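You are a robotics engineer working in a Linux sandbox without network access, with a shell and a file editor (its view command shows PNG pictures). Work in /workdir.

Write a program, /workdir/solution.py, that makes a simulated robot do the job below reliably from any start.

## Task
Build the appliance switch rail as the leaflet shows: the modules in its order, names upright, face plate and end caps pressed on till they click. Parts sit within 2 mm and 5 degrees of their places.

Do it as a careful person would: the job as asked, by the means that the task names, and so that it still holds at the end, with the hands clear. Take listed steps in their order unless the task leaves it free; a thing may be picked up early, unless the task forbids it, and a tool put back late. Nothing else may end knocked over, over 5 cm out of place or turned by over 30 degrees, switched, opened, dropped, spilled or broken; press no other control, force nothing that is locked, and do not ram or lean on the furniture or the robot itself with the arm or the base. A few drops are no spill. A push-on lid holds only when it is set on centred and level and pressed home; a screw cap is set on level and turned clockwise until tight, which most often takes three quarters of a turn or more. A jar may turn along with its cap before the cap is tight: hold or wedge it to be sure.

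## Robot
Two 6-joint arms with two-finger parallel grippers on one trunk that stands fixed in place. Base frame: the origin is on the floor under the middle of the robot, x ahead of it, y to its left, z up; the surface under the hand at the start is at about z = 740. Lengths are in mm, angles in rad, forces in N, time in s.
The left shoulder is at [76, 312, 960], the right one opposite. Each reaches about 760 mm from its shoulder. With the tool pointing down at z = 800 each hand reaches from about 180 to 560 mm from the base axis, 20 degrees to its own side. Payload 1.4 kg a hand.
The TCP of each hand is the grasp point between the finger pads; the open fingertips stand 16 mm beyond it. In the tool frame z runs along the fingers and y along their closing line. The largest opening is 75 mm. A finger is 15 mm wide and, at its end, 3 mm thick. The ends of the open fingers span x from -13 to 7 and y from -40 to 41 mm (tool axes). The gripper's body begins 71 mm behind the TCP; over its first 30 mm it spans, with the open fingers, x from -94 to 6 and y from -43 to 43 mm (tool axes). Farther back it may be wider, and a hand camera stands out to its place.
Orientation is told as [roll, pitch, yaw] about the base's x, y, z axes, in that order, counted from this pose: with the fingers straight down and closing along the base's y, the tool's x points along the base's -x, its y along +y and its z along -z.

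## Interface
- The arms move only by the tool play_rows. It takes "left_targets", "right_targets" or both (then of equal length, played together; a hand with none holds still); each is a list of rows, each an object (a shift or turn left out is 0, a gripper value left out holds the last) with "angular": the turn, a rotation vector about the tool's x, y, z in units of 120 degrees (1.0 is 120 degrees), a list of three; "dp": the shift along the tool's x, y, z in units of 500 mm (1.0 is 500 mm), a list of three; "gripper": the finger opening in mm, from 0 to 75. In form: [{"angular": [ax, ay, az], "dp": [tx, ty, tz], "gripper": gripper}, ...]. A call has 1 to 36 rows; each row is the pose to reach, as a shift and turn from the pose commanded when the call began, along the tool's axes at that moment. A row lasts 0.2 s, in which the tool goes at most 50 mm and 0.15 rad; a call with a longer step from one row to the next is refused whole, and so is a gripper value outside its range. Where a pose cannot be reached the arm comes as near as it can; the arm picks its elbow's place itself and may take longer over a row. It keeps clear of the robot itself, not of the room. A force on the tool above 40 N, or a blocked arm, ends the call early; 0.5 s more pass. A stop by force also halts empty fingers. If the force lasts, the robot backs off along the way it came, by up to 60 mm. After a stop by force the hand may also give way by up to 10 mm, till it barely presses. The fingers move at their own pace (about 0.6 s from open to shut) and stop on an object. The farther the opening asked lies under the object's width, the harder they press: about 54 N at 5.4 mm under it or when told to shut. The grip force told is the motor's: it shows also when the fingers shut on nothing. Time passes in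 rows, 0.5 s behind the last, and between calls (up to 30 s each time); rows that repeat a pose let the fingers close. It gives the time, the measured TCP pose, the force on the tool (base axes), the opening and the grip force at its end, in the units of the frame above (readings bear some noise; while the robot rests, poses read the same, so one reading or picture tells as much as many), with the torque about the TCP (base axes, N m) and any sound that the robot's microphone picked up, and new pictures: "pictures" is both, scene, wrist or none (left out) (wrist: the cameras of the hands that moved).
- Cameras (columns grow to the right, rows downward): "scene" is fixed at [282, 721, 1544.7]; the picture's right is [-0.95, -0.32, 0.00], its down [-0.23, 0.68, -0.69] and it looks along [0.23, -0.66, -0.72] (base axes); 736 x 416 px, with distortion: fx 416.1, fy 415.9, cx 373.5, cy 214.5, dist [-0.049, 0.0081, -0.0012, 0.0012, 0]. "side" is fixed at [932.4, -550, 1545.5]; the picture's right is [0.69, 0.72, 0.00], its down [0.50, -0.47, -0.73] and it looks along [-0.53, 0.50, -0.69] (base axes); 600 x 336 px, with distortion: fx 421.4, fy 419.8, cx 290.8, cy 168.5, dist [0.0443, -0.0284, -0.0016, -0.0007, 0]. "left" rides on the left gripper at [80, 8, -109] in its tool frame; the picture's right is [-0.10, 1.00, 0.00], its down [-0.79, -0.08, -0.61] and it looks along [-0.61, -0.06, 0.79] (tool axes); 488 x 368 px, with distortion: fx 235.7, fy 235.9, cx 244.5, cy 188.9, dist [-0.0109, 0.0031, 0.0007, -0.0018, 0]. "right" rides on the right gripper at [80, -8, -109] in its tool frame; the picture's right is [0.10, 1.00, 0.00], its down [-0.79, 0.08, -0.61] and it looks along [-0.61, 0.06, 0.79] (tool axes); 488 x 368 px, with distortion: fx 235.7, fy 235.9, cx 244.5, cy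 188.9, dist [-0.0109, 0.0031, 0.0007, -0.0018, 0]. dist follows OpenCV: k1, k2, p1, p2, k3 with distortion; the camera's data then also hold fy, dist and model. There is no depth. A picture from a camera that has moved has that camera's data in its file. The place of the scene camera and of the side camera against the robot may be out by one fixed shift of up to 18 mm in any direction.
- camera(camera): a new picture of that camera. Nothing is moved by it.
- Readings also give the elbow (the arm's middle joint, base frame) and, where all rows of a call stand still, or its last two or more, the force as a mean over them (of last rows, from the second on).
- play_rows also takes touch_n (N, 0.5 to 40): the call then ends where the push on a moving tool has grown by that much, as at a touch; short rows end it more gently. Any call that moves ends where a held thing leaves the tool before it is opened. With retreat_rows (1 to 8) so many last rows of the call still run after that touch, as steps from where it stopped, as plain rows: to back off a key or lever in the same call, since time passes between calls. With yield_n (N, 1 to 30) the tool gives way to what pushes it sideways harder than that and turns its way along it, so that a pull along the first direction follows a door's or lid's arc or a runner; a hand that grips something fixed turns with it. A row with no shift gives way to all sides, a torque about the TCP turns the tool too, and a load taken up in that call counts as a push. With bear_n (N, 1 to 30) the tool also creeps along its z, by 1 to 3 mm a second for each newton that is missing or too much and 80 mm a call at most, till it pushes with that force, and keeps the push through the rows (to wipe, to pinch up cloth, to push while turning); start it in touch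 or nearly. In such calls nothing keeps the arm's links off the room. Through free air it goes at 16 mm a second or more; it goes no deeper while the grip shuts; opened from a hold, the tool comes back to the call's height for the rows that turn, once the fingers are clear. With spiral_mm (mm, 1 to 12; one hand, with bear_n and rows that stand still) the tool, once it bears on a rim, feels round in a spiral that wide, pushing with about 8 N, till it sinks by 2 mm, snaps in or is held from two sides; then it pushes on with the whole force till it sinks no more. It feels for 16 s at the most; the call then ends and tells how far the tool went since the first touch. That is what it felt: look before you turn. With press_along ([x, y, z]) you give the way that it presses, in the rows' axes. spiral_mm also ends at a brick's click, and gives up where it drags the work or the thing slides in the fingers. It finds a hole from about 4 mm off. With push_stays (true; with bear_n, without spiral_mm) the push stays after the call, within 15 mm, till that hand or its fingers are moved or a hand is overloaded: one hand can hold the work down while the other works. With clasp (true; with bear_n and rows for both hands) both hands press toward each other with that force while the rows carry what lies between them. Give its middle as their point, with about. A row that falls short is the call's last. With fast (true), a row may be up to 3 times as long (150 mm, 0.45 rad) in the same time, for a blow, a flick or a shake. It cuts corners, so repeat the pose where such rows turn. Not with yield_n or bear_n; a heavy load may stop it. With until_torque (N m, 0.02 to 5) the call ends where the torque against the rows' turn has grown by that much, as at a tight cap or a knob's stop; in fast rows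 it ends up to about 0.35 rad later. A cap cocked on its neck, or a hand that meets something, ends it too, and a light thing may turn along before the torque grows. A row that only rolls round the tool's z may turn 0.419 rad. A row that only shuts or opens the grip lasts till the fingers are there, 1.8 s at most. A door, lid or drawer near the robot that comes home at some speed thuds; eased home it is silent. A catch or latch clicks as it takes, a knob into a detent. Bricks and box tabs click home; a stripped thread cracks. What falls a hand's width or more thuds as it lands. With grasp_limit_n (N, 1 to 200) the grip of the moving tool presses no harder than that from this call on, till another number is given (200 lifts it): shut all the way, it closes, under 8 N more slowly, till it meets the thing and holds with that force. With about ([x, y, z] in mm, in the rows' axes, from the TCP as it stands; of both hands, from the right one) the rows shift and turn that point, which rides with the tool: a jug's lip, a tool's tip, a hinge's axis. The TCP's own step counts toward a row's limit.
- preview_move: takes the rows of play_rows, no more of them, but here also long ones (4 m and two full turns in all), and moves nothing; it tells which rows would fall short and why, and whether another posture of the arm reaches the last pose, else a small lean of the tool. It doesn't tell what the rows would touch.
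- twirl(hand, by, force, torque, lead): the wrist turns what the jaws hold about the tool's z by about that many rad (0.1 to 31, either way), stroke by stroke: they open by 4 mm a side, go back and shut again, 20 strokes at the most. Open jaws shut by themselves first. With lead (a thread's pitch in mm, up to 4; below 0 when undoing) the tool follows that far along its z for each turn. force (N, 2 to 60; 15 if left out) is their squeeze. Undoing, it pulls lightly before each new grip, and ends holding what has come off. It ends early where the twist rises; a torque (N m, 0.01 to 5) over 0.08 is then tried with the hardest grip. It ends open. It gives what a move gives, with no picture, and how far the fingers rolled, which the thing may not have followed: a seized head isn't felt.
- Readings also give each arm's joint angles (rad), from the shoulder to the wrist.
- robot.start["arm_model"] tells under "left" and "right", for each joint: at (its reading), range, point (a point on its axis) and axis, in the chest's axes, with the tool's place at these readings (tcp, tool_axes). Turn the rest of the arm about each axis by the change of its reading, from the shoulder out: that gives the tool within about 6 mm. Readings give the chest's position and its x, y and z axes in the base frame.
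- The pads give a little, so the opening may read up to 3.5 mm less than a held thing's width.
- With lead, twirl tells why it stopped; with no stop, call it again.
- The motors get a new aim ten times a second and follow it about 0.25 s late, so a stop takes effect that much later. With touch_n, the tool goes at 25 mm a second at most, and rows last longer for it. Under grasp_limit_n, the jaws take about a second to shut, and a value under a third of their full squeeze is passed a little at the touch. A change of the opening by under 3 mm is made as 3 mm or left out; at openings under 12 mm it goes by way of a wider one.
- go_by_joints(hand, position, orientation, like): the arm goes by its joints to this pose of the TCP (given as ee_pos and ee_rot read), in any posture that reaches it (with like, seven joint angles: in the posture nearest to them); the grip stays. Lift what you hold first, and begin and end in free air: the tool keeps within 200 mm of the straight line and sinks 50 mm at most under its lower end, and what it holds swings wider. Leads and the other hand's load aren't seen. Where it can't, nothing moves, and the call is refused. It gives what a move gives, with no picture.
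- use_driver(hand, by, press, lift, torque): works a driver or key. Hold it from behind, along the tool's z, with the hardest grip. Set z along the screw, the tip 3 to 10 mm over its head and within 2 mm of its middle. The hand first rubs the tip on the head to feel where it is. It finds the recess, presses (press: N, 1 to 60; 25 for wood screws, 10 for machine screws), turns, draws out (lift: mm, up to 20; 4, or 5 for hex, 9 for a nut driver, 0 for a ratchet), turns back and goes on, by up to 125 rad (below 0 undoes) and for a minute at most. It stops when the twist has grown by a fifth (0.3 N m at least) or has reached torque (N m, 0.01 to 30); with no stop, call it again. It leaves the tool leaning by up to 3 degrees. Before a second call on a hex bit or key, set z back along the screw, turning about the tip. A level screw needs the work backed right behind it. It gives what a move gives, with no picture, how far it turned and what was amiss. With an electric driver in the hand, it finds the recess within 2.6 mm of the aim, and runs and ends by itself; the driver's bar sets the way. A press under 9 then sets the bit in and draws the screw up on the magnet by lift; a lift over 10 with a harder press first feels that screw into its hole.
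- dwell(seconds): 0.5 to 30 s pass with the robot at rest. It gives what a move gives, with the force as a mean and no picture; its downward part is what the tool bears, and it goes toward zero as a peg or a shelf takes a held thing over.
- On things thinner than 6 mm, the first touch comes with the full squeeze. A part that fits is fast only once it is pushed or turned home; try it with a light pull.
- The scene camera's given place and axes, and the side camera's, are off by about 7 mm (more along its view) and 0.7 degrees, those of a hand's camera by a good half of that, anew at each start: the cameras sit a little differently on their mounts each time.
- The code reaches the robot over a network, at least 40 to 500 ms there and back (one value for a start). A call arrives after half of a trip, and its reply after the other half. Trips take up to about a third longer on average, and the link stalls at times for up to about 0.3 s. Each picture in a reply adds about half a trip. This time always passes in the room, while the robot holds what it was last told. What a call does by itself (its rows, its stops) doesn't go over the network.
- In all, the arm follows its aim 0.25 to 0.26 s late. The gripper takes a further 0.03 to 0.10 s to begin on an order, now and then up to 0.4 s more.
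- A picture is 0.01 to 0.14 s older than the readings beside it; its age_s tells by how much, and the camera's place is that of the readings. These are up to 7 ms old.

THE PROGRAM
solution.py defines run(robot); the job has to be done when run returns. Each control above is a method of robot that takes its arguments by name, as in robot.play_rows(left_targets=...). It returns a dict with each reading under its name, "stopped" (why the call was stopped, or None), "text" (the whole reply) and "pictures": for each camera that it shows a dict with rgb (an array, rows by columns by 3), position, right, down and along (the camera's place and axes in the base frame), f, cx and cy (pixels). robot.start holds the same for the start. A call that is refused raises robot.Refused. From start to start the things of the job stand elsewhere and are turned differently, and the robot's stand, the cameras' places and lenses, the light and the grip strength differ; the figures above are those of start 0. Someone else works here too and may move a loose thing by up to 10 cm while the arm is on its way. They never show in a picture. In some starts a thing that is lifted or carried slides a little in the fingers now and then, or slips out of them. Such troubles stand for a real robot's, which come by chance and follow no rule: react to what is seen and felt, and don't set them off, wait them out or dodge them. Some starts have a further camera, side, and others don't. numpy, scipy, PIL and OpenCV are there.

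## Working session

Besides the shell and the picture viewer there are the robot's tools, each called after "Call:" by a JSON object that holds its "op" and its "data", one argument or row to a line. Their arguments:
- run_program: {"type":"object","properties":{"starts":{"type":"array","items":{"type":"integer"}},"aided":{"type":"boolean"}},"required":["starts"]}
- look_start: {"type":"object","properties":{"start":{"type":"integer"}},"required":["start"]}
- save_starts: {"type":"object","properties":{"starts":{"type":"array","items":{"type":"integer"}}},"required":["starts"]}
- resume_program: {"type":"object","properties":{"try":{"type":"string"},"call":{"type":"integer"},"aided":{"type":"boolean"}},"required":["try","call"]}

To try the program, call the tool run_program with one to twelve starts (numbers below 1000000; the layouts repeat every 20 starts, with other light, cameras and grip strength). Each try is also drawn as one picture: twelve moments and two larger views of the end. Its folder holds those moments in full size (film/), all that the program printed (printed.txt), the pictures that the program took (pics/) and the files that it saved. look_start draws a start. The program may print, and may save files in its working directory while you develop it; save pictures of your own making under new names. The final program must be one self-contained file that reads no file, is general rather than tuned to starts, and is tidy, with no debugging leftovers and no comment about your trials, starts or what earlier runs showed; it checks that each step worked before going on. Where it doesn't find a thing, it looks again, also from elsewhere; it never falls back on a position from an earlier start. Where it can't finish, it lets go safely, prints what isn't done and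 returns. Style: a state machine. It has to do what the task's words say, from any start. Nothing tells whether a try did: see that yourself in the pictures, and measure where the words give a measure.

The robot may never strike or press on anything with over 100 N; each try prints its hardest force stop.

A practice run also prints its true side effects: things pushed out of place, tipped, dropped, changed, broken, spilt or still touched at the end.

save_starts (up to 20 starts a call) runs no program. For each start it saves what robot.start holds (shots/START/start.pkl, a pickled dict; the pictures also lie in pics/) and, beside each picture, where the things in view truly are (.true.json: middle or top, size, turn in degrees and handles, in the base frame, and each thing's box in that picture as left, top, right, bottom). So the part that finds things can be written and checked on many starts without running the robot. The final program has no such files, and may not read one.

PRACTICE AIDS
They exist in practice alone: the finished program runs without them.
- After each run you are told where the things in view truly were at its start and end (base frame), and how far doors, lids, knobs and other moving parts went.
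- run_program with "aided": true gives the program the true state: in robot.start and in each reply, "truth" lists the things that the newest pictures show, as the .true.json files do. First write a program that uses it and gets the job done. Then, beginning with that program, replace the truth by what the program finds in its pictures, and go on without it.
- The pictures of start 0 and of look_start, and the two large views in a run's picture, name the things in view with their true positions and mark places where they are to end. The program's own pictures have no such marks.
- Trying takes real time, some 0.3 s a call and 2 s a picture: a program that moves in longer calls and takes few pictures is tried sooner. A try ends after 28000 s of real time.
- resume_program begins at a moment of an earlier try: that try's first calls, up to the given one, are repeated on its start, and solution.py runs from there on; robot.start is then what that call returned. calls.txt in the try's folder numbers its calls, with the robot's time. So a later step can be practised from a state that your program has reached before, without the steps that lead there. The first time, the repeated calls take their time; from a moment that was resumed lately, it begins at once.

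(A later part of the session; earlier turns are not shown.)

```bash
cd /workdir && cat src/i_job.py
```

```text
# --------------------------------------------------------------------------- the job

FIT = {"grid": fit_grid, "module": fit_module, "plate": fit_plate, "cap": fit_cap}
SEAT_Z = {"grid": TROUGH_HIGH - GRID_SINK, "module": TROUGH_HIGH - GRID_SINK + GRID_HIGH - MODULE_SINK,
          "plate": TROUGH_HIGH, "cap": TROUGH_HIGH - PIN_LONG}
# How far above its seat a part stays when it hasn't gone in.
PERCH = {"grid": GRID_SINK, "module": MODULE_SINK, "cap": PIN_LONG}
# For each kind, the plainest first: the least match that counts as found, and the height of its rack on the board.
FINDING = {"trough": (0.74, 0), "grid": (0.62, 8), "plate": (0.66, 8), "cap": (0.76, 2), "module": (0.46, 0)}
# Places of the TCP in the board's frame, y toward the arm's own side, and the hand's tilt in degrees.
OVERVIEW = (-150, 20, 175, 24)
VIEWPOINTS = [(-165, 250, 200, 24), (-110, 300, 150, 22), OVERVIEW]
MORE_VIEWPOINTS = [(-70, 340, 140, 24), (-120, 170, 150, 20), (-90, 0, 150, 28), (-200, 100, 170, 12), (-200, 330, 170, 12)]
# The arm, its y in the board's frame, and the hand's yaw and tilt in degrees.
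LEAFLET_VIEWS = [("left", -20, -14, 57), ("left", -20, -32, 62), ("left", 20, 8, 62), ("left", 0, -10, 52),
                 ("right", -80, 0, 58), ("right", -150, -10, 55), ("left", 130, 0, 55)]
MOST_SETBACKS = 10


class GiveUp(Exception):
    """The job can't be finished."""


class Step:
    """A part of some kind and colour that belongs at y along the trough."""

    def __init__(self, kind, colour, y=0.0):
        self.kind, self.colour, self.y = kind, colour, y
        self.name, self.place = name_of(kind, colour), shift(0, y, SEAT_Z[kind])


class Job:
    """The state machine: each state is a method that returns the next state.

    find_board, survey, read_leaflet; then for each step choose, pick, fit, release, check, press and
    tick_off; at last inspect. From choose, search looks for a part that is missing, and put_aside
    stands a picked part within better reach. A setback leads through recover to the state noted in resume.
    """

    def __init__(self, robot):
        self.robot, self.belief = robot, Belief()
        self.arms = [Arm(robot, side, self.belief) for side in ("left", "right")]
        self.board = self.plan = self.trouble = self.gland = self.steps = self.last_seen = None
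        self.missing, self.setbacks, self.resume = list(KIT), 0, self.find_board

    def run(self):
        state = self.find_board
        while state:
            if state in (self.survey, self.choose, self.check):
                self.resume = state
            try:
                state = state()
            except (Trouble, self.robot.Refused) as trouble:
                print(f"Setback: {trouble}")
                self.trouble = trouble
                self.setbacks += 1
                state = self.recover if self.setbacks <= MOST_SETBACKS else self.give_up
            except GiveUp as reason:
                print(f"Giving up: {reason}")
                state = self.give_up

    # ----- helpers

    @property
    def trough(self):
        return next(part for part in self.belief.parts if part.kind == "trough")

    @property
    def fitted(self):
        return [part for part in self.belief.parts if part.base]

    @property
    def latched(self):
        """Whether one more part has clicked home than those that are ticked off."""
        return sum(arm.clicks for arm in self.arms) > sum(part.kind in PRESSING for part in self.fitted)

    def others(self, part=None):
        return [other for other in self.belief.parts if other not in (part, self.board)]

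    def seat(self, step):
        return self.trough.T @ step.place

    def park(self, arm):
        rest = shift(330, 330 * arm.sign, 960) @ pointing(0, 0)
        if gap(arm.tool, rest)[0] > 40:
            travel(arm, rest, 900)

    def use(self, arm):
        """Makes room for an arm."""
        if arm is not self.arm:
            self.park(self.arm)
        self.arm = arm
        arm.settle()
        return arm

    def look_from(self, arm, x, y, z, tilt, yaw=0):
        goal = self.board.T @ shift(x, y * arm.sign, z) @ pointing(yaw * arm.sign, tilt)
        travel(self.use(arm), goal, 880, grip=None if arm.held else 75)
        return arm.look()

    def take_in(self, part, cov):
        self.missing.remove((part.kind, part.colour))
        self.belief.enter(part, cov)

    def discover(self, views, x, y, half, astray):
        """Takes in the missing parts that the pictures show around a place in the board's frame."""
        for kind, (least, rack) in FINDING.items():
            if all(kind != wanted for wanted, _ in self.missing):
                continue
            found = []
            for view, height in product(views, {rack, 0, TABLE_Z - BOARD_Z} if astray else [rack]):
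                high = 1.5 if height > 0 else 0.3
                for part in candidates(view, kind, self.board.T @ shift(x, y, height), half, self.others(), high):
                    on_board = np.all(np.abs((inverse(self.board.T) @ part.T)[:2, 3]) < BOARD_HALF)
                    if part.match > least and on_board == (height >= 0):
                        found.append((part, high))
            for part, high in sorted(found, key=lambda entry: -entry[0].match):
                if (kind, part.colour) in self.missing and not any(overlap(part, other, -3) for other in self.others()):
                    self.take_in(part, spread6(3.0, high, 0.2, np.degrees(2.5 / part.shape.radius)))
            if kind in LONG and any(kind == wanted for wanted, _ in self.missing):
                break
        self.belief.observe(self.arm, views[-1])
        if self.gland is None and ("trough", "pale") not in self.missing:
            self.gland = gland_side(views, self.trough)
            if self.gland is None:
                self.lose(self.trough)

    def mistaken(self, view, part):
        """Whether a picture shows that a small loose part isn't what or where it is thought to be."""
        if part.base or part.holder or part.kind in LONG or part.seen < 60:
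            return False
        return part.match < FAINT_MATCH or colour_of(view, part, self.belief.parts) in {"pale", *COLOURS} - {part.colour}

    def lose(self, part):
        self.last_seen = (inverse(self.board.T) @ part.world)[:2, 3]
        if part.holder:
            part.T, part.holder.held, part.holder = part.world, None, None
        self.belief.forget(part)
        self.missing.append((part.kind, part.colour))

    def note_drop(self, part):
        """A part that fell over its seat should rest on the rail; elsewhere it has to be searched for.

        The face plate is always searched for: in a single picture the bare rail may pass for it.
        """
        seat, perch = self.seat(self.steps[0]), PERCH.get(part.kind)
        if perch and self.plan.spot is None and np.linalg.norm((part.world - seat)[:2, 3]) < 25:
            note_resting(part.holder, seat[2, 3] + perch / 2, spread6(4, perch / 2, 4, np.degrees(4 / part.shape.radius)))
        else:
            self.lose(part)

    def take_stock(self, lost):
        """After a setback, gives up what is no longer sure."""
        held = self.arm.held
        if held and self.arm.opening < self.plan.grasp.width - 6:
            self.note_drop(held)
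        elif lost and lost.kind == "trough" and self.fitted:
            self.belief.loosen(lost, spread6(8, 0, 0, 2))
        elif lost and lost is not held:
            self.lose(lost)
        elif held and self.setbacks > 1:
            self.belief.loosen(held, nudged(held) / 4)

    def obstacles(self, part):
        """The other parts, except those that this one rests on."""
        return [other for other in self.others(part) if not overlap(part, other, -6)]

    def best_plan(self, step):
        """The best way to bring a fitting part to its seat, or else nearer to it."""
        parts = [part for part in self.others() if (part.kind, part.colour) == (step.kind, step.colour) and not part.base]
        seat = self.seat(step)
        plans = [plan for part in parts if not part.askew for plan in direct_plans(part, seat, self.arms, self.obstacles(part))]
        plans = plans or [plan for part in parts for plan in relay_plans(part, seat, self.arms, self.obstacles(part), self.board)]
        if not plans:
            raise GiveUp(f"no hand can get at the {step.name}")
        return max(plans, key=lambda plan: plan.merit)

    # ----- states

    def find_board(self):
        pictures = self.robot.start["pictures"]
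        for name in ("scene", "side", "scene"):
            if name in pictures:
                fit, T = find_board(View(pictures[name]))
                if fit > 0.35:
                    self.board = Part("board", T)
                    self.belief.anchor(self.board, self.arms, 14, 1.2)
                    return self.survey
                for arm in self.arms:
                    self.park(self.use(arm))
                pictures = {**pictures, **self.robot.camera(camera="scene")["pictures"]}
        raise GiveUp("the board with the kit isn't to be seen")

    def survey(self):
        views = [self.look_from(arm, *viewpoint) for arm in self.arms[::-1] for viewpoint in VIEWPOINTS]
        self.discover(views, 0, 0, np.add(BOARD_HALF, 10), False)
        return self.choose

    def search(self):
        """Looks for what is missing around the place where it was last seen."""
        if self.last_seen is None:
            return self.search_all_over
        (x, y), views = self.last_seen, []
        for dx, dy in ((-40, 0), (-70, 90), (-70, -90), (-130, 0)):
            arm = self.arms[int(y + dy < -30)]
            views.append(self.look_from(arm, np.clip(x + dx, -240, -50), np.clip(y + dy, -400, 400) * arm.sign, 135, 14))
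            self.discover(views[-1:], x, y, (170, 170), True)
            if not self.missing:
                return self.choose
        for kind, colour in [thing for thing in self.missing if thing[0] in ("grid", "plate")]:
            ends = [self.look_from(arm, np.clip(x + 30, -200, 20), np.clip(y * arm.sign + 70, 40, 400), 150, 0, -90) for arm in self.arms]
            part = find_askew(views + ends, kind, colour, self.board.T @ shift(x, y), self.others())
            if part:
                # Until the grid is in, such a part is in the way and is first stood on the table.
                part.askew = not self.fitted
                self.take_in(part, spread6(2, 2, 1.5, 1))
        return self.search_all_over if self.missing else self.choose

    def search_all_over(self):
        for viewpoint, arm in product(MORE_VIEWPOINTS + VIEWPOINTS, self.arms):
            view = self.look_from(arm, *viewpoint)
            for part in self.others():
                if self.mistaken(view, part):
                    self.lose(part)
            self.discover([view], -50, 0, np.add(BOARD_HALF, 100), True)
            if not self.missing:
                return self.choose
        raise GiveUp("can't find: " + ", ".join(name_of(*thing) for thing in self.missing))

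    def read_leaflet(self):
        for side, y, yaw, tilt in LEAFLET_VIEWS:
            arm = self.use(self.arms[side == "right"])
            travel(arm, self.board.T @ shift(100, y, 130) @ pointing(yaw, tilt), 880, grip=75)
            order = read_leaflet(arm.snap())
            if order:
                modules = [Step("module", colour, y * self.gland) for colour, y in zip(order, SLOT_Y)]
                modules.sort(key=lambda step: step.colour not in COLOURS)
                self.steps = [Step("grid", "dark"), *modules, Step("plate", "pale"), Step("cap", "dark", CAP_Y), Step("cap", "dark", -CAP_Y)]
                return self.choose
        raise GiveUp("the leaflet can't be read")

    def choose(self):
        if self.missing:
            return self.search
        if self.steps is None:
            return self.read_leaflet
        if not self.steps:
            return self.inspect
        if self.plan and self.plan.part.holder:
            self.use(self.plan.grasp.arm)
            return self.fit if self.plan.spot is None else self.put_aside
        if not self.fitted:
            # Later the rail would be in the way of a far reach for the face plate.
            self.plan = self.best_plan(next(step for step in self.steps if step.kind == "plate"))
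            if self.plan.spot is not None:
                return self.pick
        self.plan = self.best_plan(self.steps[0])
        return self.pick

    def pick(self):
        part, grasp = self.plan.part, self.plan.grasp
        arm = self.use(grasp.arm)
        view = approach(arm, part, grasp)
        if self.mistaken(view, part):
            raise Lost(part)
        if part.colour in COLOURS and upside_down(view, Part("module", part.T @ turn(Z, 90 - 90 * self.gland))):
            part.T = part.T @ turn(Z, 180)
            self.belief.enter(part, spread6(1.5, 0.3, 0.2, 2))
            return self.choose
        take(arm, part, grasp)
        return self.fit if self.plan.spot is None else self.put_aside

    def put_aside(self):
        set_down(self.arm, self.plan.spot, self.plan.grasp)
        return self.choose

    def fit(self):
        arm, step, part = self.arm, self.steps[0], self.plan.part
        FIT[step.kind](arm, lambda: self.seat(step), np.sign(step.y))
        arm.look(touching=True)
        off = to_twist(inverse(self.seat(step)) @ part.world)
        if not self.latched and (off[2] > (5 if step.kind == "cap" else 4) or np.linalg.norm(off[:2]) > 5):
            raise Trouble(f"the {step.name} didn't go in")
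        return self.release

    def release(self):
        self.belief.loosen(self.trough, spread6(0.5, 0, 0, 0.1))
        let_go(self.arm, 42 if self.steps[0].kind == "module" else self.plan.grasp.opening, self.seat(self.steps[0])[2, 3])
        return self.check

    def check(self):
        """Makes sure that the part has stayed in its seat, if need be from a second viewpoint."""
        step, part = self.steps[0], self.plan.part

        def seated():
            distance, angle = gap(part.T, self.seat(step))
            return part.match > FAINT_MATCH and distance < 4 and angle < 6

        if not seated():
            self.belief.loosen(part, nudged(part))
            self.look_from(self.arm, *OVERVIEW)
            if not seated() and not self.latched:
                self.resume = self.choose
                raise Lost(part)
        return self.press if step.kind in PRESSING else self.tick_off

    def press(self):
        """Presses on the part till it clicks, and then on earlier ones in case one of them has come loose."""
        for part in [self.plan.part] * 2 + [part for part in self.fitted if part.kind in PRESSING]:
            if not self.latched:
                choice = grasps(PRESSING, part.kind, sorted(self.arms, key=lambda arm: arm is not self.arm))
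                grasp = max(choice, key=lambda grasp: grasp.ease(part.world) - grasp.cost)
                press_on(self.use(grasp.arm), part, grasp)
        if not self.latched:
            self.resume = self.choose
            raise Trouble(f"the {self.plan.part.name} didn't click")
        return self.tick_off

    def tick_off(self):
        self.belief.attach(self.plan.part, self.trough, self.steps.pop(0).place)
        self.setbacks = 0
        return self.choose

    def inspect(self):
        self.look_from(self.arm, *OVERVIEW)
        doubtful = [part.name for part in self.fitted if part.seen > 20 and part.match < FAINT_MATCH]
        self.park(self.arm)
        print("The rail is built." + (f" Not seen clearly in place: {', '.join(doubtful)}." if doubtful else ""))

    def recover(self):
        """Backs away from what went wrong and takes the work up again."""
        arm = self.arm
        if arm.held and self.latched:
            return self.release
        if self.resume == self.choose:
            self.take_stock(self.trouble.part if isinstance(self.trouble, Lost) else None)
            if self.plan and not arm.held:
                arm.grip(self.plan.grasp.opening)
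        if arm.tool[2, 3] < 870:
            back_off(arm, 40)
        arm.settle()
        if self.board and self.setbacks % 3 == 0:
            self.belief.loosen(arm, np.diag((0.1 * ERROR_SPREAD) ** 2))
            self.look_from(arm, *OVERVIEW)
        return self.check if self.latched else self.resume

    def give_up(self):
        """Stands a held part on the table, clears the hands and tells what is left."""
        for arm in self.arms:
            try:
                if arm.held:
                    grasp = self.plan.grasp
                    spots = free_spots(arm.held, self.others(arm.held), self.board)
                    set_down(self.use(arm), max(spots, key=grasp.ease, default=arm.held.world), grasp)
                elif self.plan and arm is self.arm:
                    arm.grip(self.plan.grasp.opening)
                self.park(arm)
            except (Trouble, self.robot.Refused) as trouble:
                print(f"The {arm.side} hand isn't clear: {trouble}")
        left = ["the whole rail"] if self.steps is None else [step.name for step in self.steps]
        print("Not done: " + (", ".join(left) or "the last look"))


def run(robot):
    Job(robot).run()
```

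```bash
cd /workdir && cat src/a_geom.py src/b_kit.py src/c_view.py
```

```text
"""Builds the appliance switch rail with two soft arms and their hand cameras.

The arm readings are some degrees off, so every picture is fitted to edge models of the kit.
One Kalman filter holds the poses of the parts and the reading errors of both arms.
Parts go in corner first, which lets the soft joints take up the last millimetres.
Lengths are in mm, forces in N; angles are in rad unless a name or a table says degrees.
"""
from functools import partial
from itertools import cycle, permutations, product

import cv2
import numpy as np
from scipy.optimize import minimize

# --------------------------------------------------------------------------- poses

X, Y, Z = np.eye(3)


def rotation(rotvec):
    return cv2.Rodrigues(np.asarray(rotvec, float))[0]


def rotvec_of(R):
    v = np.array([R[2, 1] - R[1, 2], R[0, 2] - R[2, 0], R[1, 0] - R[0, 1]]) / 2
    sine, cosine = np.linalg.norm(v), (np.trace(R) - 1) / 2
    if cosine < -0.9:
        return cv2.Rodrigues(R)[0].ravel()
    return v * np.arctan2(sine, cosine) / sine if sine > 1e-12 else v


def pose(place=(0, 0, 0), R=None):
    T = np.eye(4)
    T[:3, 3] = place
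    if R is not None:
        T[:3, :3] = R
    return T


def shift(x=0.0, y=0.0, z=0.0):
    return pose((x, y, z))


def turn(axis, degrees):
    return pose(R=rotation(axis * np.radians(degrees)))


def inverse(T):
    return pose(-T[:3, :3].T @ T[:3, 3], T[:3, :3].T)


def carry(T, points):
    return np.asarray(points, float) @ T[:3, :3].T + T[:3, 3]


def about(point, motion):
    """The motion carried out about a point."""
    return pose(point) @ motion @ pose(-np.asarray(point, float))


def from_twist(twist):
    return pose(twist[:3], rotation(twist[3:]))


def to_twist(T):
    return np.r_[T[:3, 3], rotvec_of(T[:3, :3])]


def blend(A, B, share):
    return A @ from_twist(to_twist(inverse(A) @ B) * share)


def heading(T):
    return np.degrees(np.arctan2(T[1, 0], T[0, 0]))


def lean_of(T):
    """By how many degrees a pose is tipped about its own y axis."""
    return np.degrees(np.arctan2(-T[2, 0], T[2, 2]))


def gap(A, B):
    """Distance in mm and angle in degrees between two poses."""
    twist = to_twist(inverse(A) @ B)
    return np.linalg.norm(twist[:3]), np.degrees(np.linalg.norm(twist[3:]))


def adjoint(T):
    """Maps a small twist in the frame T to the same motion in T's parent frame."""
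    R = T[:3, :3]
    return np.block([[R, np.cross(T[:3, 3], R.T).T], [np.zeros((3, 3)), R]])


DOWN = pose(R=np.diag([-1.0, 1.0, -1.0]))


def pointing(yaw, tilt):
    """Fingers down, leaning by tilt degrees toward the direction yaw; the camera is behind."""
    return turn(Z, yaw) @ turn(Y, -tilt) @ DOWN


# --------------------------------------------------------------------------- the kit
# Part frames: x across the rail, y along it toward the gland, z up from the part's underside.

TABLE_Z, BOARD_Z, BOARD_THICK = 740.0, 752.0, 10.3
BOARD_HALF = (125.0, 430.0)
PITCH = 28.0
SLOT_Y = (3.5 - np.arange(8)) * PITCH
TROUGH_HIGH, GRID_HIGH, PLATE_HIGH, MODULE_HIGH, CAP_HIGH = 34.0, 15.8, 13.5, 43.7, 24.3
GRID_SINK, MODULE_SINK, PIN_LONG = 8.0, 28.3, 10.6
CAP_Y = 138.2


class Shape:
    """Edge points with their directions and face normals, and boxes that block the view."""

    def __init__(self, spacing=2.0):
        self.spacing = spacing
        self.points, self.along, self.normals, self.boxes = [], [], [], []

    def edge(self, a, b, normal_a, normal_b):
        a, b = np.array(a, float), np.array(b, float)
        length = np.linalg.norm(b - a)
        count = max(1, int((length - 2) / self.spacing))
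        margin = min(1.5 / length, 1 / 3)
        for share in margin + (1 - 2 * margin) * (np.arange(count) + 0.5) / count:
            self.points.append(a + (b - a) * share)
            self.along.append((b - a) / length)
            self.normals.append([normal_a, normal_b])

    def rim(self, hx, hy, z, y=0.0, up=1, out=1, ends=True):
        for s in (1, -1):
            self.edge((s * hx, y - hy, z), (s * hx, y + hy, z), up * Z, out * s * X)
            if ends:
                self.edge((-hx, y + s * hy, z), (hx, y + s * hy, z), up * Z, out * s * Y)

    def posts(self, hx, hy, low, high):
        for s in (1, -1):
            for t in (1, -1):
                self.edge((s * hx, t * hy, low), (s * hx, t * hy, high), s * X, t * Y)

    def ring(self, centre, radius):
        for angle in np.arange(12) * np.pi / 6:
            self.points.append(centre + radius * np.array([np.cos(angle), np.sin(angle), 0]))
            self.along.append([-np.sin(angle), np.cos(angle), 0])
            self.normals.append([Z, Z])

    def box(self, xs, ys, zs):
        self.boxes.append([[min(xs), min(ys), min(zs)], [max(xs), max(ys), max(zs)]])

    def ladder(self, hx, hy, low, high, window_x, window_y):
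        for s in (1, -1):
            self.box((s * window_x, s * hx), (-hy, hy), (low, high))
        for ys in zip(np.r_[hy, SLOT_Y - window_y], np.r_[SLOT_Y + window_y, -hy]):
            self.box((-window_x, window_x), ys, (low, high))
        self.rim(hx, hy, high)
        self.posts(hx, hy, 0, high)
        for y in SLOT_Y:
            self.rim(window_x, window_y, high, y, out=-1)

    def finish(self):
        for name in ("points", "along", "normals", "boxes"):
            setattr(self, name, np.array(getattr(self, name), float))
        self.low, self.high = self.boxes[:, 0].min(0), self.boxes[:, 1].max(0)
        self.centre = (self.low + self.high) / 2
        self.radius = np.linalg.norm(self.high - self.centre)
        return self


def make_shapes():
    board = Shape(6.0)
    board.rim(*BOARD_HALF, 0)
    board.rim(*BOARD_HALF, -BOARD_THICK, up=-1)
    board.box((-BOARD_HALF[0], BOARD_HALF[0]), (-BOARD_HALF[1], BOARD_HALF[1]), (-BOARD_THICK, -0.6))

    trough = Shape()
    for s in (1, -1):
        trough.box((s * 24, s * 26.9), (-150.2, 150.2), (0, TROUGH_HIGH))
        trough.box((-26.9, 26.9), (s * 125.6, s * 150.2), (0, TROUGH_HIGH))
        for t in (1, -1):
            trough.ring(np.array([t * 14, s * CAP_Y, TROUGH_HIGH]), 4.1)
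    trough.box((-26.9, 26.9), (-150.2, 150.2), (0, 2))
    trough.rim(26.9, 150.2, TROUGH_HIGH)
    trough.rim(24, 125.6, TROUGH_HIGH, out=-1)
    trough.posts(26.9, 150.2, 8, TROUGH_HIGH)

    grid = Shape()
    grid.ladder(23.5, 125, 0, GRID_HIGH, 18.2, 11.45)
    grid.rim(23.5, 125, 0, up=-1)

    plate = Shape()
    plate.ladder(27, 125, PLATE_HIGH - 2, PLATE_HIGH, 15.7, 11.15)
    plate.rim(27, 125, 0, up=-1, ends=False)
    for s in (1, -1):
        plate.box((s * 25, s * 27), (-125, 125), (0, PLATE_HIGH))

    module = Shape()
    flange = MODULE_SINK + 1.5
    module.box((-17.6, 17.6), (-10.7, 10.7), (0, MODULE_SINK))
    module.box((-21.2, 21.2), (-13, 13), (MODULE_SINK, flange))
    module.box((-14.75, 14.75), (-10.4, 10.4), (flange, MODULE_HIGH))
    module.rim(17.6, 10.7, 0, up=-1)
    module.posts(17.6, 10.7, 0, MODULE_SINK)
    module.rim(21.2, 13, flange)
    module.rim(14.75, 10.4, MODULE_HIGH)
    module.posts(14.75, 10.4, flange, MODULE_HIGH)

    cap = Shape()
    cap.box((-26.3, 26.3), (-11.3, 11.3), (PIN_LONG, CAP_HIGH))
    cap.rim(26.3, 11.3, CAP_HIGH)
    cap.rim(26.3, 11.3, PIN_LONG, up=-1)
    cap.posts(26.3, 11.3, PIN_LONG, CAP_HIGH)

    shapes = dict(board=board, trough=trough, grid=grid, plate=plate, module=module, cap=cap)
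    return {kind: shape.finish() for kind, shape in shapes.items()}


SHAPES = make_shapes()
COLOURS = ("red", "yellow", "green", "blue")
KIT = ([("trough", "pale"), ("grid", "dark"), ("plate", "pale")] + [("module", colour) for colour in COLOURS]
       + [("module", "pale")] * 4 + [("cap", "dark")] * 2)
LONG = ("trough", "grid", "plate")


def name_of(kind, colour):
    if kind == "module":
        return f"{colour} module" if colour in COLOURS else "fuse"
    return {"plate": "face plate", "cap": "end cap"}.get(kind, kind)


class Part:
    """A thing of the kit. Its pose T is in the room, in the tool frame of its holder, or on its base."""

    def __init__(self, kind, T, colour=None):
        self.kind, self.T, self.colour = kind, T, colour
        self.holder = self.base = None
        self.seen, self.match, self.askew = 0, 0.0, False

    @property
    def name(self):
        return name_of(self.kind, self.colour)

    @property
    def shape(self):
        return SHAPES[self.kind]

    @property
    def world(self):
        if self.holder:
            return self.holder.tool @ self.T
        return self.base.T @ self.T if self.base else self.T

    def correct(self, step):
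        self.T = self.T @ from_twist(step)


# --------------------------------------------------------------------------- pictures

# Outline of the left hand's shut fingers as its camera sees them, in the tool frame.
FINGER_OUTLINE = np.array([
    [(5.8, -25.3, -57.8), (6.2, -24.8, -52.9), (6.0, -7.45, -11.1), (6.1, -1.8, 19.2),
     (1.6, -0.3, 16.85), (-5.25, -0.1, 16.2), (-18.1, -0.2, 2.55), (-54.7, -2.4, -40.55)],
    [(3.9, 24.95, -65.2), (5.95, 23.3, -48.9), (6.0, 7.4, -11.0), (6.0, 2.55, 15.7),
     (5.1, 0.35, 16.65), (-4.9, 0.15, 16.05), (-17.1, 0.2, 2.9), (-45.9, 2.05, -29.45)]])
FINGER_TIP = np.array([0.5, 0.0, 16.3])
RANDOM = np.random.default_rng(0)


def finger_outlines(side, opening):
    outlines = FINGER_OUTLINE + np.array([-Y, Y])[:, None] * opening / 2
    return outlines * (1, 1 if side == "left" else -1, 1)


def twisted(twists, points):
    """The points moved by each of the twists."""
    turned = np.array([rotation(twist[3:]).T for twist in twists], np.float32)
    return points.astype(np.float32) @ turned + twists[:, None, :3].astype(np.float32)


def climb(score, cov, tries):
    """The twist of the best score, from ever narrower random draws with the covariance cov."""
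    root = np.linalg.cholesky(cov + 1e-10 * np.eye(6))
    best = np.zeros((1, 6))
    for width, count, keep in ((1.4, tries, 16), (0.45, tries // 2, 6), (0.15, tries // 4, 1)):
        draws = np.r_[best, best[np.arange(count) % len(best)] + width * RANDOM.standard_normal((count, 6))]
        best = draws[np.argsort(0.002 * (draws ** 2).sum(1) - score(draws @ root.T))[:keep]]
    return root @ best[0]


def direction_of(normal):
    return np.round(np.arctan2(normal[:, 1], normal[:, 0]) * 8 / np.pi).astype(int) % 8


def edge_strengths(image):
    """Edge strength from 0 to 1 for eight directions of the edge's normal."""
    smooth = cv2.GaussianBlur(image, (0, 0), 0.8)
    gx, gy = cv2.Sobel(smooth, -1, 1, 0) / 8, cv2.Sobel(smooth, -1, 0, 1) / 8
    slopes = np.array([np.linalg.norm(gx * np.cos(a) + gy * np.sin(a), axis=2) for a in np.arange(8) * np.pi / 8], np.float32)
    strengths = np.maximum(slopes - 1.2 * np.roll(slopes, 4, 0), 0)
    return strengths / (strengths + 4)


def hsv(rgb):
    """Hue in degrees, saturation and value from 0 to 1."""
    rgb = np.asarray(rgb, np.float32)
    return np.moveaxis(cv2.cvtColor(rgb.reshape(1, -1, 3) / 255, cv2.COLOR_RGB2HSV).reshape(rgb.shape), -1, 0)


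def tint(rgb):
    """A colour as log(red / green), log(blue / green) and a share of log(green)."""
    red, green, blue = np.moveaxis(np.log(np.asarray(rgb, np.float32) + 3), -1, 0)
    return np.stack([red - green, blue - green, 0.3 * green], -1)


class View:
    """One picture with its camera model. T is the camera's pose."""

    def __init__(self, picture):
        self.rgb = picture["rgb"]
        self.height, self.width = self.rgb.shape[:2]
        self.focal = np.array([picture["f"], picture.get("fy", picture["f"])])
        self.centre = np.array([picture["cx"], picture["cy"]]) - 0.5
        self.dist = np.array(picture.get("dist", np.zeros(5)), float)
        u, _, vt = np.linalg.svd(np.array([picture["right"], picture["down"], picture["along"]]).T)
        self.T = pose(picture["position"], u @ vt)
        self.image = cv2.GaussianBlur(12 * np.sqrt(self.rgb.astype(np.float32) + 6), (0, 0), 0.6)
        self.mask = np.zeros((self.height, self.width), np.uint8)
        self.maps = self.wood_tint = None

    def pixels(self, points):
        """Pixels of points given in the camera frame."""
        depth = np.maximum(points[..., 2], 1e-3)
        x, y = np.clip(points[..., 0] / depth, -2, 2), np.clip(points[..., 1] / depth, -2, 2)
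        k1, k2, p1, p2 = self.dist[:4].tolist()
        r2 = x * x + y * y
        radial = 1 + k1 * r2 + k2 * r2 * r2
        bent = np.stack([x * radial + 2 * p1 * x * y + p2 * (r2 + 2 * x * x),
                         y * radial + 2 * p2 * x * y + p1 * (r2 + 2 * y * y)], -1)
        return bent * self.focal + self.centre

    def project(self, points):
        return self.pixels(carry(inverse(self.T), points))

    def cells(self, points):
        """Rows and columns of the pixels nearest to points given in the camera frame."""
        uv = self.pixels(points).round().astype(int)
        return np.clip(uv[..., 1], 0, self.height - 1), np.clip(uv[..., 0], 0, self.width - 1)

    def sample(self, uv, image=None):
        uv = uv.astype(np.float32)
        image = self.image if image is None else image
        return cv2.remap(image, uv[..., 0], uv[..., 1], cv2.INTER_LINEAR, borderMode=cv2.BORDER_REPLICATE)

    def clear(self, uv):
        """Which pixels lie in the picture and aren't hidden by the gripper."""
        u, v = uv[..., 0], uv[..., 1]
        inside = (u > 3) & (u < self.width - 4) & (v > 3) & (v < self.height - 4)
        return inside & (self.mask[(v * inside).astype(int), (u * inside).astype(int)] == 0)

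    def hide_gripper(self, outlines, mount):
        fingers = self.pixels(carry(inverse(mount), outlines))
        for uv in fingers:
            polygon = np.r_[uv, [(uv[-1, 0], self.height), (uv[0, 0], self.height)]]
            cv2.fillPoly(self.mask, [polygon.round().astype(np.int32)], 1)
        self.mask[int(fingers[:, 0, 1].min()) - 8:] = 1
        self.mask = cv2.dilate(self.mask, np.ones((7, 7), np.uint8))

    def visible(self, part, parts):
        """Indices of the part's edge points that this camera can see."""
        shape, T = part.shape, part.world
        eye = carry(inverse(T), self.T[:3, 3])
        rays = eye - shape.points
        facing = np.einsum("nkj,nj->nk", shape.normals, rays).max(1) > 0.08 * np.linalg.norm(rays, axis=1)
        local = carry(inverse(self.T) @ T, shape.points)
        index = np.flatnonzero(facing & (local[:, 2] > 30) & self.clear(self.pixels(local)))
        for other in parts:
            if not len(index):
                break
            M = inverse(other.world) @ T
            points = carry(M, shape.points[index])
            rays = carry(M, eye) - points
            share = np.clip(((other.shape.centre - points) * rays).sum(1) / (rays * rays).sum(1), 0, 1)
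            near = np.linalg.norm(points + share[:, None] * rays - other.shape.centre, axis=1) < other.shape.radius + 1
            if not near.any():
                continue
            points, rays = points[near, None], rays[near, None] + 1e-9
            shrink, start = (0.3, 0.0) if other is part else (-0.5, 0.005)
            a = (other.shape.boxes[:, 0] + shrink - points) / rays
            b = (other.shape.boxes[:, 1] - shrink - points) / rays
            enter, leave = np.minimum(a, b).max(2), np.maximum(a, b).min(2)
            near[near] = ((enter < leave) & (leave > start) & (enter < 1) & ((enter > start) | (other is not part))).any(1)
            index = index[~near]
        return index

    def edges(self, M, points, along):
        """Camera points, pixels, pixel normals and pixels per mm of edges in the frame M."""
        local = carry(M, points)
        uv = self.pixels(local)
        tangent = (self.pixels(local + 0.1 * along @ M[:3, :3].T) - uv) * 10
        scale = np.maximum(np.linalg.norm(tangent, axis=1), 1e-9)
        return local, uv, np.c_[-tangent[:, 1], tangent[:, 0]] / scale[:, None], scale

    def find_edges(self, uv, normal, spread):
        """Offset along the normal and weight of the best edge near each pixel."""
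        reach = int(2 * spread + 1.5)
        steps = np.arange(-reach - 0.5, reach + 0.6, 0.5)
        line = uv[:, None] + steps[:, None] * normal[:, None]
        tangent = np.c_[normal[:, 1], -normal[:, 0]][:, None]
        profile = sum(self.sample(line + k * tangent) for k in (-1, 0, 1)) / 3
        slope = np.linalg.norm(profile[:, 2:] - profile[:, :-2], axis=2)
        before, at, after, steps = slope[:, :-2], slope[:, 1:-1], slope[:, 2:], steps[2:-2]
        score = (at >= before) * (at > after) * at / (at + 12) * np.exp(-steps ** 2 / (2 * spread ** 2))
        best = np.arange(len(uv)), score.argmax(1)
        a, b, c = before[best], at[best], after[best]
        offset = steps[best[1]] + 0.5 * np.clip(0.5 * (a - c) / np.minimum(a - 2 * b + c, -1e-6), -1, 1)
        return offset, np.clip((b - 3) / 10, 0, 1) * (score[best] > 0)

    def pull(self, local, normal):
        """How the pixels move along their normals with a twist of the points about the camera."""
        depth = local[:, 2:]
        linear = self.focal[0] * np.c_[normal, -(normal * local[:, :2]).sum(1, keepdims=True) / depth] / depth
        return np.c_[linear, np.cross(local, linear)]

    def edge_maps(self):
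        if self.maps is None:
            self.maps = np.array([cv2.GaussianBlur(np.where(self.mask > 0, np.float32(0.15), strength), (0, 0), 0.8)
                                  for strength in edge_strengths(self.image)])
        return self.maps

    def wood(self):
        """How much each pixel looks like the board's wood, from 0 to 1."""
        rgb = cv2.GaussianBlur(self.rgb, (0, 0), 1.0)
        hue, saturation, _ = hsv(rgb)
        wood = np.clip((saturation - 0.2) / 0.12, 0, 1) * np.clip((14 - np.abs(hue - 29)) / 5, 0, 1)
        if self.wood_tint is None:
            return wood
        paper_to_wood = np.array([0.2, -0.24, 0])
        paleness = (self.wood_tint - tint(rgb)) @ paper_to_wood / (paper_to_wood @ paper_to_wood)
        return wood * np.clip((0.45 - paleness) / 0.3, 0, 1)

    def gauge_light(self, board):
        """Notes the tint that the board's wood has in this picture."""
        (rgb, shown), (wood, _) = (self.flatten(board.T, np.subtract(BOARD_HALF, 20), 3.0, image) for image in (self.rgb, self.wood()))
        bare = shown & (wood > 0.9)
        self.wood_tint = tint(np.percentile(rgb[bare], 60, axis=0)) if bare.sum() > 200 else None

    def flatten(self, T, half, step, image):
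        """An image as it lies on the xy plane of T, rows along x, and which of its cells are in view."""
        xs, ys = (np.arange(-h, h + 1e-6, step) for h in half)
        uv = self.project(carry(T, np.stack(np.broadcast_arrays(xs[:, None], ys[None], 0.0), -1)))
        return self.sample(uv, image), self.clear(uv)

    def scorer(self, chosen, parts, frame):
        """A function that tells how well the chosen parts fit the edges after each of some twists in a frame."""
        found = []
        for part in chosen:
            index = self.visible(part, parts)
            if len(index):
                found.append(self.edges(inverse(self.T) @ part.world, part.shape.points[index], part.shape.along[index]))
        if sum(len(local) for local, *_ in found) < 12:
            return lambda twists: np.zeros(len(twists))
        local, _, normal, scale = (np.concatenate(column) for column in zip(*found))
        some = np.random.default_rng(0).permutation(len(local))[:260]
        local, weight, direction = local[some], np.minimum(scale[some], 2), direction_of(normal[some])
        maps, M = self.edge_maps(), inverse(self.T) @ frame
        to_camera, pivot = adjoint(pose(R=M[:3, :3])), M[:3, 3].astype(np.float32)

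        def score(twists):
            return maps[(direction, *self.cells(twisted(twists @ to_camera.T, local - pivot) + pivot))] @ weight / weight.sum()

        return score

    def search(self, chosen, parts, cov, tries=None):
        """The twist of the chosen parts about the camera, drawn from cov, that fits the edges best."""
        return climb(self.scorer(chosen, parts, self.T), cov, tries or (6000 if np.trace(cov[3:, 3:]) > 0.025 ** 2 else 1200))

    def search_wood(self, board, cov):
        """The twist of the board about the camera that lets it cover most of the wood and least of all else."""
        uv = np.argwhere(self.mask[::4, ::4] == 0)[:, ::-1] * 4
        worth = self.sample(uv[None], cv2.GaussianBlur(self.wood(), (0, 0), 2.0))[0] - 0.3
        rays = np.c_[(uv - self.centre) / self.focal, np.ones(len(uv))]
        M, root = inverse(self.T) @ board.T, np.linalg.cholesky(cov + 1e-10 * np.eye(6))

        def cost(draw, softness):
            camera = inverse(from_twist(root @ draw) @ M)
            eye, way = camera[:3, 3], rays @ camera[:3, :3].T
            slope = way[:, :2] / np.maximum(-way[:, 2:], 1e-3)
            top, bottom = ((BOARD_HALF - np.abs(eye[:2] + slope * (eye[2] + depth))).min(1) for depth in (0, BOARD_THICK))
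            return draw @ draw - np.tanh(np.maximum(top, bottom) / softness) @ worth

        best = np.zeros(6)
        for softness in (15, 3):
            best = minimize(cost, best, (softness,), "L-BFGS-B", options={"maxiter": 30}).x
        return root @ best


def fit_mount(view, side, opening, nominal):
    """The camera's true pose in the tool frame, from the outline of the fingers in its picture."""
    points, along, inward = [], [], []
    for outline, sign in zip(finger_outlines(side, opening), (1, -1) if side == "left" else (-1, 1)):
        for a, b, count in zip(outline, outline[1:], (5, 14, 10, 1, 4, 8, 12)):
            for share in (np.arange(count) + 0.5) / count:
                points.append(a + (b - a) * share)
                along.append((b - a) / np.linalg.norm(b - a))
                inward.append(sign)
    points, along = np.array(points), np.array(along)
    local, _, normal, _ = view.edges(inverse(nominal), points, along)
    shifts = np.array(np.meshgrid(*[np.arange(-8, 8.1)] * 3)).reshape(3, -1).T
    uv = view.pixels(local + shifts[:, None])
    grey = cv2.GaussianBlur(view.image.sum(2), (0, 0), 1.0)
    contrast = (view.sample(uv - 1.5 * normal, grey) - view.sample(uv + 1.5 * normal, grey)) * inward
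    mount = nominal @ pose(-shifts[(contrast / (np.abs(contrast) + 40)).sum(1).argmax()])
    prior = np.diag(1 / np.array([3, 3, 3, 0.004, 0.004, 0.004]) ** 2)
    for spread in (3, 2, 2, 1.5, 1.2, 1, 1):
        local, uv, normal, _ = view.edges(inverse(mount), points, along)
        offset, weight = view.find_edges(uv, normal, spread)
        weight = 3 * weight / (1 + (2 * offset / spread) ** 2)
        J = -view.pull(local, normal)
        away = to_twist(inverse(nominal) @ mount)
        mount = mount @ from_twist(np.linalg.solve(prior + (J.T * weight) @ J, J.T @ (weight * offset) - prior @ away))
    return mount
```

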